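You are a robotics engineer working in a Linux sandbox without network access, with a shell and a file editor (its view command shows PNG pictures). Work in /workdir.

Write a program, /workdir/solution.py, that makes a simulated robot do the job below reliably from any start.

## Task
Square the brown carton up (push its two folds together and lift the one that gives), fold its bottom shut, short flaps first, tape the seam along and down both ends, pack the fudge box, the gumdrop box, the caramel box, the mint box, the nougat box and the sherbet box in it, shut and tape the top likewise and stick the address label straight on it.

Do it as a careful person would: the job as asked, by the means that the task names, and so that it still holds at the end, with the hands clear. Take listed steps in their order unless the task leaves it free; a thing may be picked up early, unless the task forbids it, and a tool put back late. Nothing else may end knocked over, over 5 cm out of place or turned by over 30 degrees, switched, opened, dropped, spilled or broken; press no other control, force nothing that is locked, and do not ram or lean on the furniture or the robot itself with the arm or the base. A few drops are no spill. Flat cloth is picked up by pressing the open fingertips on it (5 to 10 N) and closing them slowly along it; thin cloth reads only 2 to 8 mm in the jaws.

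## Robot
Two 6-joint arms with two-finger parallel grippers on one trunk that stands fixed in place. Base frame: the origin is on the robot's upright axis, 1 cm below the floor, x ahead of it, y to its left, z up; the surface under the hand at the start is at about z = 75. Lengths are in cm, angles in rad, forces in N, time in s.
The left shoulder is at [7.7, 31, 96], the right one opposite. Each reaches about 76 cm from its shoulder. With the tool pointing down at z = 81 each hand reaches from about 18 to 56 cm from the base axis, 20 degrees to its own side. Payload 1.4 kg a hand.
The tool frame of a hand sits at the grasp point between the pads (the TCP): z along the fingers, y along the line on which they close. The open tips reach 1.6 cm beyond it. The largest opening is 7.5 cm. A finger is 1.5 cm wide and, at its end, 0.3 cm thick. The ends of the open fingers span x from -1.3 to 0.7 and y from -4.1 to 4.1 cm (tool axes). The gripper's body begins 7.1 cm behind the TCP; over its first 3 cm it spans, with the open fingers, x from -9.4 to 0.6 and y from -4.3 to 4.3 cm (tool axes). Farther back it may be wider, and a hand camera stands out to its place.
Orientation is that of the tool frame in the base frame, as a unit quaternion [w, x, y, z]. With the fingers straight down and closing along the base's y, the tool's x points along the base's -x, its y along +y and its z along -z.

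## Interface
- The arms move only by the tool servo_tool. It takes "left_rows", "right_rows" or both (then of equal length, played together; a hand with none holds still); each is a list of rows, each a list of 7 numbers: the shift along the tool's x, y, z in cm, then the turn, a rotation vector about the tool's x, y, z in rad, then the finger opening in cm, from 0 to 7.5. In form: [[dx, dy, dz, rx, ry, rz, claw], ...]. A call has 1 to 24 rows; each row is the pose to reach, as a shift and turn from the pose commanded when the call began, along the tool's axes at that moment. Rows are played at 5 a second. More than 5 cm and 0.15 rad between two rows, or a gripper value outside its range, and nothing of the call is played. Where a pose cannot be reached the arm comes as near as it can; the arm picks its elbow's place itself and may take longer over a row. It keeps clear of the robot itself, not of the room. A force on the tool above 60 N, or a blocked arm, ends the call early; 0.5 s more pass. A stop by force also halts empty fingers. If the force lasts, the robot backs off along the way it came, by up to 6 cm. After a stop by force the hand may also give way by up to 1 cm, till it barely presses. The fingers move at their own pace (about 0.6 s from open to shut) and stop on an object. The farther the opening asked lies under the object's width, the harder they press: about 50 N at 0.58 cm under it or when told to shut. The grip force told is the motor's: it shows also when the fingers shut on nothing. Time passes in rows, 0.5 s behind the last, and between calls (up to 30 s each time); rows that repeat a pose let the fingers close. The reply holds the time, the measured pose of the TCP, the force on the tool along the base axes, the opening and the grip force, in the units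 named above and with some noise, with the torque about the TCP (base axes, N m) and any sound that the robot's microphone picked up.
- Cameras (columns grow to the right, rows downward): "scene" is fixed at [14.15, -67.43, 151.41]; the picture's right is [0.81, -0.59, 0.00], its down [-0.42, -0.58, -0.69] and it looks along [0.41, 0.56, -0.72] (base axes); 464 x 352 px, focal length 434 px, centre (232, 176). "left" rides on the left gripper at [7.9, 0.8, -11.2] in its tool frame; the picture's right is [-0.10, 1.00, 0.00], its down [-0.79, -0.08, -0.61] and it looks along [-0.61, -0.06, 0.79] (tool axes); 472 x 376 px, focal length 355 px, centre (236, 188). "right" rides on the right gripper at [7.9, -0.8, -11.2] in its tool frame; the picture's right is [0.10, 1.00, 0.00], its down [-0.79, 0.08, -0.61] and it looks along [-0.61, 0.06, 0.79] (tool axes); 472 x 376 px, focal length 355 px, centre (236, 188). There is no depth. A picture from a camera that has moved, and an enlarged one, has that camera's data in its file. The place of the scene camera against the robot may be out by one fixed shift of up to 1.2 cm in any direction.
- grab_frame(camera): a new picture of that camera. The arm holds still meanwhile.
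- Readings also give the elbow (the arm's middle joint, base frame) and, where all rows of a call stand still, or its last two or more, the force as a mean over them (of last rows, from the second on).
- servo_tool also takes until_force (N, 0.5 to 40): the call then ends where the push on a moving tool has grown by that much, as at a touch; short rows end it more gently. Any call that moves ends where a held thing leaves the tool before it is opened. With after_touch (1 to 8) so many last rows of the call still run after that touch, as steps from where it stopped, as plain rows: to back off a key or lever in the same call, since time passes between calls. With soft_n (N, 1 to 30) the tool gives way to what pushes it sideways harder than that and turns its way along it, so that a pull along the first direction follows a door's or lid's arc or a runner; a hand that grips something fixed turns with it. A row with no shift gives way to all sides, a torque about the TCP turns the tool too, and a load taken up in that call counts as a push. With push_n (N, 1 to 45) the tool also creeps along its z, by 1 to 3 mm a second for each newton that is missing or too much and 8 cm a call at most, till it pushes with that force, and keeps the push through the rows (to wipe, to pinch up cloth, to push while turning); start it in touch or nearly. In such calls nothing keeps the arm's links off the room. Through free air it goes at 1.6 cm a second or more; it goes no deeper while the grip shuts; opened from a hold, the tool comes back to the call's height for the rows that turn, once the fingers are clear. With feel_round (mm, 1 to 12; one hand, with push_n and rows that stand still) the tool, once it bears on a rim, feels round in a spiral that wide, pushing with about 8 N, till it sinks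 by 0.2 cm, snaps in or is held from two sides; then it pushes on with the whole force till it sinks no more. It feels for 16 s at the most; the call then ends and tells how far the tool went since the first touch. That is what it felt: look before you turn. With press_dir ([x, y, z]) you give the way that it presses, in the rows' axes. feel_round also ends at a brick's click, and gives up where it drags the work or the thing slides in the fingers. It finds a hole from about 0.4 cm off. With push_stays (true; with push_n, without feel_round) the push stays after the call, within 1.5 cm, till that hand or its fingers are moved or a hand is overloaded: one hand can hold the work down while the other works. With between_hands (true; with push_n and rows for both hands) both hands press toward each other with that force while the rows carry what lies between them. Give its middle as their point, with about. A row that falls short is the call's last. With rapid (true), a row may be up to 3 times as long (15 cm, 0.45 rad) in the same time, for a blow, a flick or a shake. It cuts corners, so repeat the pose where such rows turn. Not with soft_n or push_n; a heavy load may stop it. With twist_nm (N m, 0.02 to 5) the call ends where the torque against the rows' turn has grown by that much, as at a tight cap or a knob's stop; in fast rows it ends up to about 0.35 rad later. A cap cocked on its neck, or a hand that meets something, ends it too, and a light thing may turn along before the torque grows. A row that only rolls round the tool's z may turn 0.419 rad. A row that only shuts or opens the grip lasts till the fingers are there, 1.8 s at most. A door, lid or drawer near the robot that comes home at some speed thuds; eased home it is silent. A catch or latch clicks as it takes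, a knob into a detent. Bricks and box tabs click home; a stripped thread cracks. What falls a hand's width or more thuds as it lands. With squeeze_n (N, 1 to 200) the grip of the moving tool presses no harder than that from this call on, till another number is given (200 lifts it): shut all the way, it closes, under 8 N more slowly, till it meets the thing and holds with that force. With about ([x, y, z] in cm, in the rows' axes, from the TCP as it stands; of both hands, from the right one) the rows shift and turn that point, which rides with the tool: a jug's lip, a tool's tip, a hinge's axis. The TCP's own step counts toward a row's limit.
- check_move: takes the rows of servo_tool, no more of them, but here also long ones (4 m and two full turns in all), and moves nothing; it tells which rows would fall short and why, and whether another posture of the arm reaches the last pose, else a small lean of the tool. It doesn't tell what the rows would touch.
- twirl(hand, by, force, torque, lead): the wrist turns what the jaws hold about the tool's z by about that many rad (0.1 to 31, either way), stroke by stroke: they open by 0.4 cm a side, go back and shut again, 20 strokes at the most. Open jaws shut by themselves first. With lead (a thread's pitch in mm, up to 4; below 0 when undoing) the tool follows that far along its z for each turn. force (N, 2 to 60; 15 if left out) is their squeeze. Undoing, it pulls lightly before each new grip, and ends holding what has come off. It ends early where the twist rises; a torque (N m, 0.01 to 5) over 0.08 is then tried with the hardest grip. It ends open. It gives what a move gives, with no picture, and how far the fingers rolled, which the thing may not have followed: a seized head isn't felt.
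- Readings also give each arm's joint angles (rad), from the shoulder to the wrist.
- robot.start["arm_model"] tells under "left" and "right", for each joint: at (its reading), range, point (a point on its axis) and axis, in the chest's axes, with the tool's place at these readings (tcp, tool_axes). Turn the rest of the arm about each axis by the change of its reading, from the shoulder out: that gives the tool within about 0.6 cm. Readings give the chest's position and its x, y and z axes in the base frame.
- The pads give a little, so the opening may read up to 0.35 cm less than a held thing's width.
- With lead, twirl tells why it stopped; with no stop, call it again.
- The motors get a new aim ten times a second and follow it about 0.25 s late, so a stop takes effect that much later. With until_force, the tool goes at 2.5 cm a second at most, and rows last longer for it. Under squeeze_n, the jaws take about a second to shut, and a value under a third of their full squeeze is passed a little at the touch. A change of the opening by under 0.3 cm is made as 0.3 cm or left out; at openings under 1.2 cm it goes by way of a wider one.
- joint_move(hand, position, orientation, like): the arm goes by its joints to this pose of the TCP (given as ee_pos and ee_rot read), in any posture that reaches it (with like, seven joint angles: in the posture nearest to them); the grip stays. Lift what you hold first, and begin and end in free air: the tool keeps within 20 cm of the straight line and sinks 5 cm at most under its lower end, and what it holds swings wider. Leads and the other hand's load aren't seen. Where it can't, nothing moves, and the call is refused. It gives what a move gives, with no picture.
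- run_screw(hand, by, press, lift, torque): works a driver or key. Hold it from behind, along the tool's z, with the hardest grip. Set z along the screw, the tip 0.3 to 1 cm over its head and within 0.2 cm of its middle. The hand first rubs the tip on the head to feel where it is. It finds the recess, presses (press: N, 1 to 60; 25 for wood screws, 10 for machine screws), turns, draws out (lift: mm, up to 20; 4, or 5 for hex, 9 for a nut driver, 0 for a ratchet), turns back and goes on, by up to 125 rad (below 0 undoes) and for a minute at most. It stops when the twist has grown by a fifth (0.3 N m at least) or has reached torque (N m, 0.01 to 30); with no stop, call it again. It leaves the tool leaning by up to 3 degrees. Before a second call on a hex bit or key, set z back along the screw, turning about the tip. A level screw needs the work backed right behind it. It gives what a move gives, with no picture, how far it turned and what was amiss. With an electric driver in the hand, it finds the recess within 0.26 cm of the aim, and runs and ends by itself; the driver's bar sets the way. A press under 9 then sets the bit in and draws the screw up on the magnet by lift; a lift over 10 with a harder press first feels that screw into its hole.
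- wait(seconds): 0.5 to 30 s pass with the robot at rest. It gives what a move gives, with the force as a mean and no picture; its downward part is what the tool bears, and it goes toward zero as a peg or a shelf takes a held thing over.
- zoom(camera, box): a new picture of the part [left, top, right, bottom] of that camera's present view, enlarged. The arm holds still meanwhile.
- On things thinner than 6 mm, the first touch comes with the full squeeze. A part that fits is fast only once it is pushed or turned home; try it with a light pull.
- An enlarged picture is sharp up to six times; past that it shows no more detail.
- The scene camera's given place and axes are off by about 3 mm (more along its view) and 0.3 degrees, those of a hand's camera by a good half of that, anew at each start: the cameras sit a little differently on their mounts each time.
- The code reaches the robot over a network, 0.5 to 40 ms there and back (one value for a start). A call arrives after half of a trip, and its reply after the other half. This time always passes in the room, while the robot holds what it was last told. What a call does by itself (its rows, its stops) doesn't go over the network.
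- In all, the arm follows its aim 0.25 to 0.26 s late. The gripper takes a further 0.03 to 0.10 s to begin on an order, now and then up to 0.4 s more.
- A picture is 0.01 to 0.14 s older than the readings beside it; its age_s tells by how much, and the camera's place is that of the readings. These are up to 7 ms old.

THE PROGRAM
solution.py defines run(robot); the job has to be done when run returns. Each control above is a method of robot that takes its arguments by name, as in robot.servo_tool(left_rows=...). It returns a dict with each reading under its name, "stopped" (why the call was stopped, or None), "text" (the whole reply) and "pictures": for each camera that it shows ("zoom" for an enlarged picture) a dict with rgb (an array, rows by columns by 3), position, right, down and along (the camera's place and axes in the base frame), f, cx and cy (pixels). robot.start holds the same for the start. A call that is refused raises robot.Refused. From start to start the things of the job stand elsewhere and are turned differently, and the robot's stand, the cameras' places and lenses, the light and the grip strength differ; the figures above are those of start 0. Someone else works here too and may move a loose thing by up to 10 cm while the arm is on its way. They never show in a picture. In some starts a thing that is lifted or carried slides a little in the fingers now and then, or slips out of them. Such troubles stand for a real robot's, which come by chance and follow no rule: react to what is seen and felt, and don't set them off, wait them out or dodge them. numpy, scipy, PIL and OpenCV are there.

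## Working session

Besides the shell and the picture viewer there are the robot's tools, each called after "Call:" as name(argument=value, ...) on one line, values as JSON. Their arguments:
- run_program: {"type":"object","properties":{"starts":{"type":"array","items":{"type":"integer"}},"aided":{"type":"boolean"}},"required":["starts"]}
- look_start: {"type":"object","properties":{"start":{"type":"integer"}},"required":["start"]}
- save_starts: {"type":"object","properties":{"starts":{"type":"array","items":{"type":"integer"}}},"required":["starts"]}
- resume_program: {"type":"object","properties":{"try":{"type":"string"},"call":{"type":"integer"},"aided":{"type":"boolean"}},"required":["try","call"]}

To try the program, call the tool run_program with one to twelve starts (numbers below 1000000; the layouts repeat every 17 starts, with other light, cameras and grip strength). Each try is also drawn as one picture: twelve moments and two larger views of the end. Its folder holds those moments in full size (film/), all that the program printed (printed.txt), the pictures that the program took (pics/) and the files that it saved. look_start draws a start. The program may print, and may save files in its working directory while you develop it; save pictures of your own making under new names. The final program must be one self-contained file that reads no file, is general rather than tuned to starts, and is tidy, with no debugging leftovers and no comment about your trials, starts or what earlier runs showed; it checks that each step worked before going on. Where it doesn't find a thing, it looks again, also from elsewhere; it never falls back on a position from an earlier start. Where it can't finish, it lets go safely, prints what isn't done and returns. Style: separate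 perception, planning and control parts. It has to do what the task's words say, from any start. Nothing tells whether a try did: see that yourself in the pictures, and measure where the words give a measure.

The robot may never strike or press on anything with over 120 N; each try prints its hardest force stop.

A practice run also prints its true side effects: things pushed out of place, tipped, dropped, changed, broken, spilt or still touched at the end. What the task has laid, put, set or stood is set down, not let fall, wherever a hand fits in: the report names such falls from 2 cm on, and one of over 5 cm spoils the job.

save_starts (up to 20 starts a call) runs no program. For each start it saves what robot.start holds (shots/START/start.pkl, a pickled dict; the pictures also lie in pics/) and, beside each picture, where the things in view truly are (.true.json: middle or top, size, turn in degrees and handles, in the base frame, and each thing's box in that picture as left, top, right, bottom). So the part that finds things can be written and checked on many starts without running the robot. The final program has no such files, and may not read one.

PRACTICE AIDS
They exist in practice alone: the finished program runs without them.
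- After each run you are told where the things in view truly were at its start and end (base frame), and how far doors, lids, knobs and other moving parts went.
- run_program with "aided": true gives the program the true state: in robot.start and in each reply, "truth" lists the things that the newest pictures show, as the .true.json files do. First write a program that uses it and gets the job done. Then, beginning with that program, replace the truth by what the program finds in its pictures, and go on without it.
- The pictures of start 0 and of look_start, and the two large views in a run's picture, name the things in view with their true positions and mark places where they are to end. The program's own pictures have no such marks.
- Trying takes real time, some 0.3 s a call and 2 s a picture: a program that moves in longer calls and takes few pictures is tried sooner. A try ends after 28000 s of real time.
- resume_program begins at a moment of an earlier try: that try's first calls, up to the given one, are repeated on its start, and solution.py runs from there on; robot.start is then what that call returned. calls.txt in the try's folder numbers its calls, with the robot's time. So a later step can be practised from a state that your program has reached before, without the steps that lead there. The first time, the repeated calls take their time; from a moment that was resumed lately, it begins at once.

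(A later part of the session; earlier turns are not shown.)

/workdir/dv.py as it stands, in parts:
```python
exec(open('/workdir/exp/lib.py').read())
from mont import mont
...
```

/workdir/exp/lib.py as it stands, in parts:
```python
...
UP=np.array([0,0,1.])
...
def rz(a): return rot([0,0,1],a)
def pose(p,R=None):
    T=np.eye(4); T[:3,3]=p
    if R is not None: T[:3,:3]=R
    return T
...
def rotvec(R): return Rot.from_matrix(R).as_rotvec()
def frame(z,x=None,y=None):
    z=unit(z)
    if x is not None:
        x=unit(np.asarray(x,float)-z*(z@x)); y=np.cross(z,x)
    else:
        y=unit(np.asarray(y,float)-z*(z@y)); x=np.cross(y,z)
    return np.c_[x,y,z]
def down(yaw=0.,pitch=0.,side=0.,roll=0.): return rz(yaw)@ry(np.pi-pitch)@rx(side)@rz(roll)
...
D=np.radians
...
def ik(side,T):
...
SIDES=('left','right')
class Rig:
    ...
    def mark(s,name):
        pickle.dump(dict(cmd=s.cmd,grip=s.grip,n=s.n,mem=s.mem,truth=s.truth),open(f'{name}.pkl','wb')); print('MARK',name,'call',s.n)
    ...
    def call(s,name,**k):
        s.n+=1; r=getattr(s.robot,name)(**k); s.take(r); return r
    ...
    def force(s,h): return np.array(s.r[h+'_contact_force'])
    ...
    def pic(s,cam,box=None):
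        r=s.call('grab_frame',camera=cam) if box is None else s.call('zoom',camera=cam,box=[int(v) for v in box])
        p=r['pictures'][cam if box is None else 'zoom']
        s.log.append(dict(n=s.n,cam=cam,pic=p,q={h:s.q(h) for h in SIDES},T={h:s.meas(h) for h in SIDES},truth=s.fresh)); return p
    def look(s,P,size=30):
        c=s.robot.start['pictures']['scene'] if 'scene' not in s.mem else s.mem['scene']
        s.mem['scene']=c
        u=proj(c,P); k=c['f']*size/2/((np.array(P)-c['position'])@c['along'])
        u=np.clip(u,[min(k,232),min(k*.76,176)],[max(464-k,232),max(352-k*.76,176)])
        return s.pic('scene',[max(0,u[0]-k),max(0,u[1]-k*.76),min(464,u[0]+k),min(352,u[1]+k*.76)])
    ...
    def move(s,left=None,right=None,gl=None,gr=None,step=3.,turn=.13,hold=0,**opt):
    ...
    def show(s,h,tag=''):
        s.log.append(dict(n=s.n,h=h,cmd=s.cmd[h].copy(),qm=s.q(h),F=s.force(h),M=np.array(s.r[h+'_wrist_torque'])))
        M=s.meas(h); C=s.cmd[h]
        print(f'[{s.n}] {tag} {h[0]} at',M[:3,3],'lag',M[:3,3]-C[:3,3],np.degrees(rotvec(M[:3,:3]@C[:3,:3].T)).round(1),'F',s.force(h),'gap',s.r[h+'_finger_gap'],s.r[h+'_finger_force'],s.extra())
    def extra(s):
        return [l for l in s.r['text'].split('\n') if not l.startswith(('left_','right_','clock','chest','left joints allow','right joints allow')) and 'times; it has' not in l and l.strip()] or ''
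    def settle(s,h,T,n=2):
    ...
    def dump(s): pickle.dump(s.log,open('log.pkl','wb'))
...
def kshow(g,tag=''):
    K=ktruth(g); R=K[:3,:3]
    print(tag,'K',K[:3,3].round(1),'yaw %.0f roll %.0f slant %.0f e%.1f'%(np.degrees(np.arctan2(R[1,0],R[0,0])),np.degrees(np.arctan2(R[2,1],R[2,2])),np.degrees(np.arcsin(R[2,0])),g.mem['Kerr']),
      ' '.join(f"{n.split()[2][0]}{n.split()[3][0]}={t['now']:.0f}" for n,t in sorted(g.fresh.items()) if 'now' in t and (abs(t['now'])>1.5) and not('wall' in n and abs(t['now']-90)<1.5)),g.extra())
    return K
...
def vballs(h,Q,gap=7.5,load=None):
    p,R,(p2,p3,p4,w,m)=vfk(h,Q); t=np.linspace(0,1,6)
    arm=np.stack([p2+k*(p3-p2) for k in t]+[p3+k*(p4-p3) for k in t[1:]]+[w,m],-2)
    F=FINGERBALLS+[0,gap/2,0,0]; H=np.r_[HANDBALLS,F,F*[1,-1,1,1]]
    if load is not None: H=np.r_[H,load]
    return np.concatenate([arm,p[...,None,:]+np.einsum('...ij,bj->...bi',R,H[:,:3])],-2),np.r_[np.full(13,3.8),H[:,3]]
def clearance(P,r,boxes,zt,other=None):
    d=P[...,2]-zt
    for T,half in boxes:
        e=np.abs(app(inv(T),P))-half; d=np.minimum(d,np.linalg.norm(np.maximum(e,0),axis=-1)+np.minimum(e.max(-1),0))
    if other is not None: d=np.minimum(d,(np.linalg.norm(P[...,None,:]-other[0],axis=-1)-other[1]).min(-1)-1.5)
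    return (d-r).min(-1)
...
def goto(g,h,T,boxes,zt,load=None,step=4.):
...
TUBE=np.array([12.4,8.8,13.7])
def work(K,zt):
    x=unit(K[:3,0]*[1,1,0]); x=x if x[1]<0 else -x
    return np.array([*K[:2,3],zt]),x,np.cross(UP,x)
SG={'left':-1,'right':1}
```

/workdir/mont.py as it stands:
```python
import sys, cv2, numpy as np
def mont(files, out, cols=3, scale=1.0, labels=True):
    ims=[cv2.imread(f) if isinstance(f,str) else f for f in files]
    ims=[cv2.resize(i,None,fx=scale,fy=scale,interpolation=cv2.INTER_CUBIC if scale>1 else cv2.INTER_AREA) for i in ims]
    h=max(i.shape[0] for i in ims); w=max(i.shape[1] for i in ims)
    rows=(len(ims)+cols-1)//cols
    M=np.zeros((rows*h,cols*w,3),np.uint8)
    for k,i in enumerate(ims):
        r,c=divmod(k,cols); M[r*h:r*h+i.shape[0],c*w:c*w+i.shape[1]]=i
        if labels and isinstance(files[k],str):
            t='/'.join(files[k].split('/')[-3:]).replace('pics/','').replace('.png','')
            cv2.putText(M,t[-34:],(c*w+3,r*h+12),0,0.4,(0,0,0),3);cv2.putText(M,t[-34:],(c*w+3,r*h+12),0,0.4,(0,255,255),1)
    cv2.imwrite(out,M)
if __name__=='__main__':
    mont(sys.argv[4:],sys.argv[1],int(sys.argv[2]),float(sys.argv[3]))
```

View /workdir/tmp/m.png

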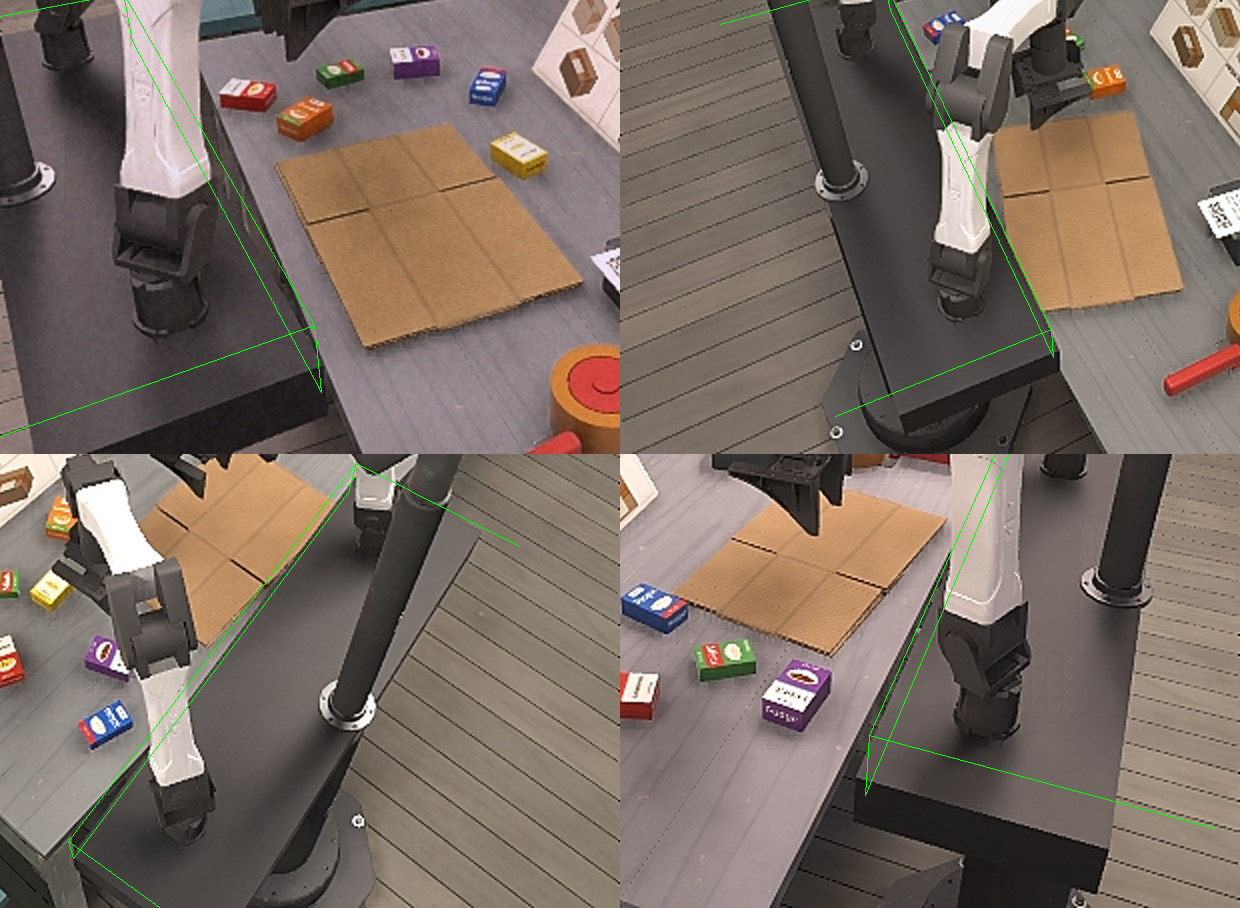

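Call:
resume_program(try="024_start13", call=48, aided=true)

```text
start 13: the program ran to its end; ended at 95 s after 16 calls; force stops 0; side effects: none; picture: runs/025_start13/film.png
truly, at the start (base frame, cm): brown carton middle [40.6, -4.5, 73.3], turned -95.0 degrees; fudge box middle [58.2, 24.9, 74.7], turned 73.0 degrees; brown carton inside top [36.2, -4.1, 81.9], turned -95.0 degrees; gumdrop box middle [30.4, 27.7, 74.4], turned 48.0 degrees; caramel box middle [35.7, 16.3, 74.6], turned -63.0 degrees; mint box middle [46.1, 28.1, 74.2], turned 93.0 degrees; nougat box middle [65.1, 12.2, 74.4], turned 136.0 degrees; sherbet box middle [58.8, -7.6, 74.5], turned -169.0 degrees; address label middle [55.5, -41.4, 80.6], turned -95.0 degrees; brown carton left bottom flap middle [32.0, -0.2, 74.0], turned to 0.0 degrees (shut 90.0, open 0.0); brown carton left wall middle [40.9, -1.0, 74.0], turned to 2.0 degrees (shut 90.0, open 0.0); brown carton front bottom flap middle [31.3, -3.7, 73.3], turned to 0.0 degrees (shut 90.0, open 0.0); brown carton back bottom flap middle [29.8, -20.6, 74.2], turned to 0.0 degrees (shut 90.0, open 0.0); brown carton left top flap middle [49.9, -1.7, 74.0], turned to 0.0 degrees (shut 90.0, open 0.0); brown carton right bottom flap middle [29.9, -24.1, 73.6], turned to -0.0 degrees (shut 90.0, open 0.0); brown carton back wall middle [39.2, -21.4, 74.2], turned to 178.0 degrees (shut 90.0, open 0.0)
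truly, at the end (base frame, cm): brown carton middle [32.7, -6.6, 86.7], turned -38.0 degrees; fudge box middle [58.2, 24.9, 74.7], turned 73.0 degrees; gumdrop box middle [30.4, 27.7, 74.4], turned 48.0 degrees; caramel box middle [35.7, 16.3, 74.6], turned -63.0 degrees; mint box middle [46.1, 28.1, 74.2], turned 93.0 degrees; nougat box middle [65.1, 12.2, 74.4], turned 136.0 degrees; sherbet box middle [59.3, -7.1, 74.5], turned -164.0 degrees; address label middle [55.5, -41.4, 80.6], turned -95.0 degrees; brown carton right bottom flap middle [50.8, -13.2, 95.7], turned to 1.4 degrees (shut 90.0, open 0.0); brown carton front bottom flap middle [32.6, -6.7, 96.1], turned to -1.4 degrees (shut 90.0, open 0.0); brown carton back bottom flap middle [50.0, -4.8, 96.1], turned to -2.6 degrees (shut 90.0, open 0.0); brown carton right wall middle [50.8, -13.3, 86.7], turned to 42.6 degrees (shut 90.0, open 0.0); brown carton left bottom flap middle [31.8, 1.7, 95.7], turned to 1.4 degrees (shut 90.0, open 0.0); brown carton back wall middle [49.9, -4.9, 86.7], turned to 137.4 degrees (shut 90.0, open 0.0); brown carton left wall middle [31.8, 1.8, 86.7], turned to 42.6 degrees (shut 90.0, open 0.0); brown carton right top flap middle [50.8, -13.4, 77.7], turned to -0.0 degrees (shut 90.0, open 0.0)
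truly, parts that move: brown carton left bottom flap turns from 90 (shut) to 0 (open) degrees: 0 at the start, 0 to 4.5 on the way, 1.4 at the end; brown carton left wall turns from 90 (shut) to 0 (open) degrees: 2 at the start, 2 to 90 on the way, 42.6 at the end; brown carton front bottom flap turns from 90 (shut) to 0 (open) degrees: 0 at the start, -3.7 to 3.3 on the way, -1.4 at the end; brown carton back bottom flap turns from 90 (shut) to 0 (open) degrees: 0 at the start, -41.6 to 12.2 on the way, -2.6 at the end; brown carton left top flap turns from 90 (shut) to 0 (open) degrees: 0 at the start, 0 to 0 on the way, 0 at the end; brown carton right bottom flap turns from 90 (shut) to 0 (open) degrees: -0 at the start, -0 to 7.6 on the way, 1.4 at the end; brown carton back wall turns from 90 (shut) to 0 (open) degrees: 178 at the start, 90 to 178 on the way, 137.4 at the end; brown carton right wall turns from 90 (shut) to 0 (open) degrees: 90 at the start, 14.9 to 90 on the way, 42.6 at the end
 K [43.5 -2.4 86.7] yaw -100 roll 180 slant 1 e0.9 bb=3 bw=99 lw=81 rw=81 ['taken']
0 K [43.4 -2.3 86.7] yaw -99 roll 179 slant -0 e1.0 bb=3 bw=99 lw=81 rw=81 
15 K [43.9 -2.4 86.7] yaw -86 roll 179 slant -0 e1.9 bb=2 bw=109 lb=4 lw=71 rw=71 
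35 K [42.9 -2.4 86.7] yaw -71 roll 178 slant -0 e5.0 bw=130 lb=4 lw=50 rw=50 
60 K [43.1 -2.3 86.7] yaw -67 roll -177 slant 0 e7.4 bw=147 lb=3 lw=33 rw=33 
90 K [42.9 -2.2 86.7] yaw -65 roll -176 slant -0 e8.7 bb=-3 bw=156 fb=-2 lb=3 lw=24 rb=5 rw=24 
110 K [42.9 -2.1 86.7] yaw -64 roll -176 slant -0 e9.2 bb=-6 bw=159 fb=-3 lb=4 lw=21 rb=7 rw=21 
125 K [42.8 -2.  86.7] yaw -62 roll -175 slant -1 e10.3 bb=-7 bw=165 fb=-4 lb=4 lw=15 rb=8 rw=15 
4s K [42.8 -2.  86.7] yaw -62 roll -175 slant -1 e10.3 bb=-7 bw=165 fb=-4 lb=4 lw=15 rb=8 rw=15 
rest K [41.8 -5.7 86.7] yaw -54 roll -177 slant 0 e6.3 bb=-3 bw=137 lw=43 rw=43 
MARK m2 call 64
```

```bash
cd /workdir
cat >> exp/lib.py <<'EOF'
SLAB=(pose([2,0,85]),np.array([15.3,50,4]))
_things=things
def things(g): return _things(g)+[SLAB]
def flappose(hinge,inward,b,r,s,psi,sg):
    """pinch on a flap that stands up from hinge, leaning inward by b"""
    u=UP*np.cos(b)+inward*np.sin(b); n=inward*np.cos(b)-UP*np.sin(b); e=np.cross(UP,inward)
    return pose(hinge+r*u+s*e,frame(-u*np.cos(psi)+e*np.sin(psi),y=sg*n))
EOF
cat > tmp/s3.py <<'EOF'
import sys; sys.path.insert(0,'/workdir/exp')
from lib import *
zt=74
for x,y,yaw in [(43.5,-2.4,-98),(33,-12,-90),(38,-12,-90),(45,-12,-90),(38,-12,-70)]:
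  c=np.array([x,y,zt]); ex=rz(D(yaw))[:,0]; ef=np.cross(UP,ex)
  for side in (1,-1):
    out=[]
    for h in SIDES:
      best=(-1,)
      for psi in range(-45,46,15):
        for sg in (1,-1):
          for s in (-3,0,3):
            ok=-1
            for b in range(0,91,10):
              q,m=ik(h,flappose(c+side*12.2*ex+18.4*UP,-side*ex,D(b),6.8,s,D(psi),sg))
              if m<.08: break
              P,r=vballs(h,q,0)
              bx=[(pose(c+k*8.65*ef+23*UP,rz(D(yaw))),np.array([12,.2,4.3])) for k in(1,-1)]+[(pose(c-side*12.2*ex+22.7*UP,rz(D(yaw))),np.array([.2,8.4,4.3]))]
              if clearance(P,r,bx,zt)<.3: break
              ok=b
            best=max(best,(ok,psi,sg,s))
      out.append((h,best))
    print((x,y,yaw),side,out)
EOF
python3 tmp/s3.py
```

```text
(43.5, -2.4, -98) 1 [('left', (20, -45, 1, 3)), ('right', (40, -45, 1, 0))]
(43.5, -2.4, -98) -1 [('left', (40, 45, -1, 0)), ('right', (-1, 45, 1, 3))]
(33, -12, -90) 1 [('left', (-1, 45, 1, 3)), ('right', (40, -30, 1, 0))]
(33, -12, -90) -1 [('left', (20, 45, -1, 0)), ('right', (50, 15, -1, 0))]
(38, -12, -90) 1 [('left', (-1, 45, 1, 3)), ('right', (40, -15, 1, 3))]
(38, -12, -90) -1 [('left', (30, 45, -1, 0)), ('right', (50, 15, -1, 0))]
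(45, -12, -90) 1 [('left', (-1, 45, 1, 3)), ('right', (40, -30, 1, 0))]
(45, -12, -90) -1 [('left', (20, 45, -1, 0)), ('right', (40, 45, -1, 0))]
(38, -12, -70) 1 [('left', (-1, 45, 1, 3)), ('right', (50, -15, 1, 3))]
(38, -12, -70) -1 [('left', (0, 45, -1, 3)), ('right', (50, 15, -1, 0))]
```

```bash
cd /workdir; cat > exp/e10.py <<'EOF'
def run(robot):
    g=Rig(robot,'/workdir/runs/024_start13/m1.pkl'); zt=73.1
    g.pic('scene'); K=kshow(g); g.move(gl=4,gr=4)
    c,ex,ef=work(K,zt); H=18.75; box=things(g)+[(K,TUBE+[1,0,0])]
    for h,psi,sg in (('right',-45,1),('left',45,-1)):
        F=lambda b,r=6.8:flappose(c+SG[h]*12.2*ex+18.4*UP,-SG[h]*ex,D(b),r,0,D(psi),sg)
        mv=lambda T,**k:g.move(**{h:T},**k)
        goto(g,h,F(0)@pose([0,0,-6]),box,zt); mv(F(0)); g.move(**{'g'+h[0]:0}); kshow(g,'shut')
        for b in (10,25,45): mv(F(b),step=1,turn=.06); kshow(g,b); g.show(h)
        g.call('wait',seconds=3); kshow(g,'3s'); g.look(c+20*UP,60)
        g.move(**{'g'+h[0]:5}); kshow(g,'open'); mv([F(35)@pose([0,0,-5])]); kshow(g,'off')
        goto(g,h,pose(c+SG[h]*28*ex+24*UP,down(0,D(30))),box,zt); g.look(c+20*UP,60); K=kshow(g,'rest'); c,ex,ef=work(K,zt)
    g.mark('m2'); g.dump()
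EOF
./mk exp/e10.py; sed -i 's/^    def show(s,h,tag=..):/&/' exp/lib.py; python3 - <<'EOF'
s=open('/workdir/exp/lib.py').read()
a=s.index("        print(f'[{s.n}] {tag} {h[0]} at'"); b=s.index("\n",a)
s=s[:a]+"        print(f'  {tag} {h[0]} lag',(M[:3,3]-C[:3,3]).round(1),np.degrees(rotvec(M[:3,:3]@C[:3,:3].T)).round(0),'F',s.force(h).round(0),'M',np.array(s.r[h+'_wrist_torque']),s.r[h+'_finger_gap'])"+s[b:]
s=s.replace("and l.strip()] or ''","and l.strip() and l!='taken'] or ''")
open('/workdir/exp/lib.py','w').write(s)
EOF
./mk exp/e10.py
```

```text
(no output)
```

Call:
resume_program(try="024_start13", call=48, aided=true)

```text
start 13: the program ran to its end; ended at 111 s after 26 calls; force stops 0; side effects: none; picture: runs/026_start13/film.png
truly, at the start (base frame, cm): brown carton middle [40.6, -4.5, 73.3], turned -95.0 degrees; fudge box middle [58.2, 24.9, 74.7], turned 73.0 degrees; brown carton inside top [36.2, -4.1, 81.9], turned -95.0 degrees; gumdrop box middle [30.4, 27.7, 74.4], turned 48.0 degrees; caramel box middle [35.7, 16.3, 74.6], turned -63.0 degrees; mint box middle [46.1, 28.1, 74.2], turned 93.0 degrees; nougat box middle [65.1, 12.2, 74.4], turned 136.0 degrees; sherbet box middle [58.8, -7.6, 74.5], turned -169.0 degrees; address label middle [55.5, -41.4, 80.6], turned -95.0 degrees; brown carton left bottom flap middle [32.0, -0.2, 74.0], turned to 0.0 degrees (shut 90.0, open 0.0); brown carton left wall middle [40.9, -1.0, 74.0], turned to 2.0 degrees (shut 90.0, open 0.0); brown carton front bottom flap middle [31.3, -3.7, 73.3], turned to 0.0 degrees (shut 90.0, open 0.0); brown carton back bottom flap middle [29.8, -20.6, 74.2], turned to 0.0 degrees (shut 90.0, open 0.0); brown carton left top flap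 middle [49.9, -1.7, 74.0], turned to 0.0 degrees (shut 90.0, open 0.0); brown carton right bottom flap middle [29.9, -24.1, 73.6], turned to -0.0 degrees (shut 90.0, open 0.0); brown carton back wall middle [39.2, -21.4, 74.2], turned to 178.0 degrees (shut 90.0, open 0.0)
truly, at the end (base frame, cm): brown carton middle [35.9, -2.3, 86.7], turned -92.0 degrees; fudge box middle [58.2, 24.9, 74.7], turned 73.0 degrees; gumdrop box middle [30.4, 27.7, 74.4], turned 48.0 degrees; caramel box middle [35.7, 16.3, 74.6], turned -63.0 degrees; mint box middle [46.1, 28.1, 74.2], turned 93.0 degrees; nougat box middle [65.1, 12.2, 74.4], turned 136.0 degrees; sherbet box middle [58.8, -7.6, 74.5], turned -169.0 degrees; address label middle [55.5, -41.4, 80.6], turned -95.0 degrees; brown carton right bottom flap middle [44.2, -14.3, 95.5], turned to 19.9 degrees (shut 90.0, open 0.0); brown carton right wall middle [44.0, -15.8, 86.7], turned to 83.6 degrees (shut 90.0, open 0.0); brown carton left bottom flap middle [44.8, 7.1, 95.5], turned to 19.5 degrees (shut 90.0, open 0.0); brown carton left wall middle [45.0, 8.6, 86.7], turned to 83.6 degrees (shut 90.0, open 0.0); brown carton right top flap middle [44.0, -15.8, 77.7], turned to -0.1 degrees (shut 90.0, open 0.0); brown carton left top flap middle [45.0, 8.6, 77.7], turned to 0.1 degrees (shut 90.0, open 0.0); brown carton front bottom flap middle [35.8, -2.3, 96.1], turned to -1.4 degrees (shut 90.0, open 0.0); brown carton back bottom flap middle [53.3, -4.9, 96.1], turned to -2.6 degrees (shut 90.0, open 0.0)
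truly, parts that move: brown carton left bottom flap turns from 90 (shut) to 0 (open) degrees: 0 at the start, -3.4 to 39.1 on the way, 19.5 at the end; brown carton left wall turns from 90 (shut) to 0 (open) degrees: 2 at the start, 2 to 84.1 on the way, 83.6 at the end; brown carton front bottom flap turns from 90 (shut) to 0 (open) degrees: 0 at the start, -2.5 to 0.3 on the way, -1.4 at the end; brown carton back bottom flap turns from 90 (shut) to 0 (open) degrees: 0 at the start, -5.3 to 2.8 on the way, -2.6 at the end; brown carton left top flap turns from 90 (shut) to 0 (open) degrees: 0 at the start, 0 to 0.1 on the way, 0.1 at the end; brown carton right bottom flap turns from 90 (shut) to 0 (open) degrees: -0 at the start, -0 to 42.8 on the way, 19.9 at the end; brown carton back wall turns from 90 (shut) to 0 (open) degrees: 178 at the start, 94.6 to 178 on the way, 96.4 at the end; brown carton right wall turns from 90 (shut) to 0 (open) degrees: 81 at the start, 77.8 to 85.4 on the way, 83.6 at the end
 K [43.6 -2.3 86.7] yaw -99 roll 180 slant 0 e0.8 bb=3 bw=99 lw=81 rw=81 
shut K [43.4 -2.3 86.7] yaw -96 roll -180 slant 0 e0.5 bb=3 bw=95 rw=85 
10 K [43.9 -1.6 87.4] yaw -95 roll -178 slant 3 e0.7 bb=3 bw=97 rb=2 rw=83 
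   r lag [0.6 0.6 1.7] [ 4. -2.  0.] F [-2. -4.  4.] M [0.73 0.53 0.27] 0.29
25 K [44.6 -0.2 88.5] yaw -93 roll -177 slant 8 e0.9 bb=2 bw=99 rb=2 rw=81 
   r lag [1.3 1.3 4. ] [10. -6. -1.] F [-1. -8. 13.] M [1.9  1.27 0.5 ] 0.43
45 K [44.9 -0.4 88.5] yaw -96 roll 180 slant 11 e1.2 bb=2 bw=102 rb=2 rw=78 
   r lag [ 1.4 -0.   5.8] [ 8. -9. -2.] F [-0. -8. 18.] M [2.39 0.99 0.57] 1.33
3s K [44.3 -2.6 87.1] yaw -102 roll 178 slant 0 e0.9 bb=-5 bw=99 rb=43 rw=81 
open K [44.5 -2.1 86.7] yaw -101 roll -179 slant 0 e1.1 bb=-3 bw=100 rb=22 rw=80 
off K [44.1 -1.9 86.7] yaw -101 roll -179 slant 0 e0.9 bb=-3 bw=98 rb=20 rw=82 
rest K [44.1 -1.9 86.7] yaw -101 roll -179 slant 0 e0.9 bb=-3 bw=98 rb=20 rw=82 
shut K [44.7 -2.7 86.7] yaw -95 roll 180 slant -0 e0.6 bb=-3 bw=96 lb=-3 lw=84 rb=20 rw=84 
10 K [44.8 -2.7 86.8] yaw -96 roll -180 slant 0 e0.6 bb=-3 bw=96 lb=5 lw=84 rb=20 rw=84 
   l lag [-0.1 -0.1  0.8] [-2. -0. -0.] F [-2.  2.  1.] M [-0.08  0.31  0.  ] 0.25
25 K [44.8 -2.8 86.9] yaw -96 roll -179 slant -0 e0.6 bb=-3 bw=96 lb=19 lw=84 rb=20 rw=84 
   l lag [-0.2 -0.3  1.2] [-3. -1. -1.] F [1. 0. 4.] M [-0.2   0.49 -0.05] 0.25
45 K [44.8 -2.8 87. ] yaw -96 roll -178 slant 0 e0.7 bb=-3 bw=96 fb=-2 lb=39 lw=84 rb=20 rw=84 
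   l lag [-0.1 -0.6  1.7] [-3. -1. -1.] F [-2.  0.  5.] M [-0.1   0.74  0.19] 0.25
3s K [44.8 -2.8 87. ] yaw -96 roll -178 slant -0 e0.7 bb=-3 bw=96 fb=-2 lb=39 lw=84 rb=20 rw=84 
open K [44.5 -3.6 86.7] yaw -95 roll 180 slant -0 e0.6 bb=-3 bw=96 lb=20 lw=84 rb=20 rw=84 
off K [44.5 -3.6 86.7] yaw -95 roll 180 slant -0 e0.6 bb=-3 bw=96 lb=20 lw=84 rb=20 rw=84 
rest K [44.5 -3.4 86.7] yaw -94 roll -180 slant 0 e0.9 lb=20 lw=84 rb=20 rw=84 
MARK m2 call 74
```

```bash
cd /workdir; head -c 700 runs/026_start13/printed.txt; python3 mont.py tmp/m.png 4 1 $(ls runs/026_start13/pics/*.png | tail -n 4)
```

```text
 K [43.6 -2.3 86.7] yaw -99 roll 180 slant 0 e0.8 bb=3 bw=99 lw=81 rw=81 
shut K [43.4 -2.3 86.7] yaw -96 roll -180 slant 0 e0.5 bb=3 bw=95 rw=85 
10 K [43.9 -1.6 87.4] yaw -95 roll -178 slant 3 e0.7 bb=3 bw=97 rb=2 rw=83 
   r lag [0.6 0.6 1.7] [ 4. -2.  0.] F [-2. -4.  4.] M [0.73 0.53 0.27] 0.29
25 K [44.6 -0.2 88.5] yaw -93 roll -177 slant 8 e0.9 bb=2 bw=99 rb=2 rw=81 
   r lag [1.3 1.3 4. ] [10. -6. -1.] F [-1. -8. 13.] M [1.9  1.27 0.5 ] 0.43
45 K [44.9 -0.4 88.5] yaw -96 roll 180 slant 11 e1.2 bb=2 bw=102 rb=2 rw=78 
   r lag [ 1.4 -0.   5.8] [ 8. -9. -2.] F [-0. -8. 18.] M [2.39 0.99 0.57] 1.33
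3s K [44.3 -2.6 87.1] yaw -102 roll 178 slant 0 e0.9 bb=-5 bw=99 rb=43 rw=81 
open K [44.5
```

View /workdir/tmp/m.png

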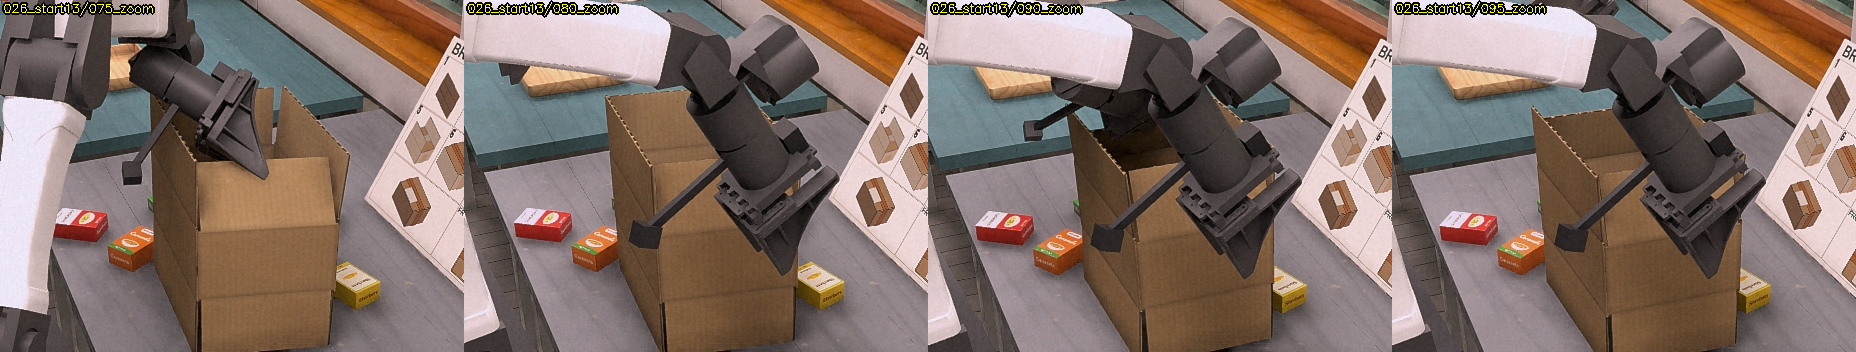

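```bash
cd /workdir; ls; wc -l exp/*.py
```

```text
__pycache__
dry.py
dv.py
exp
mk
mont.py
pics
runs
shots
solution.py
start0
tmp
   12 exp/e1.py
   13 exp/e10.py
   28 exp/e2.py
   28 exp/e3.py
   10 exp/e4.py
   21 exp/e5.py
   21 exp/e6.py
   24 exp/e7.py
   16 exp/e8.py
   30 exp/e9.py
  294 exp/lib.py
  497 total
```

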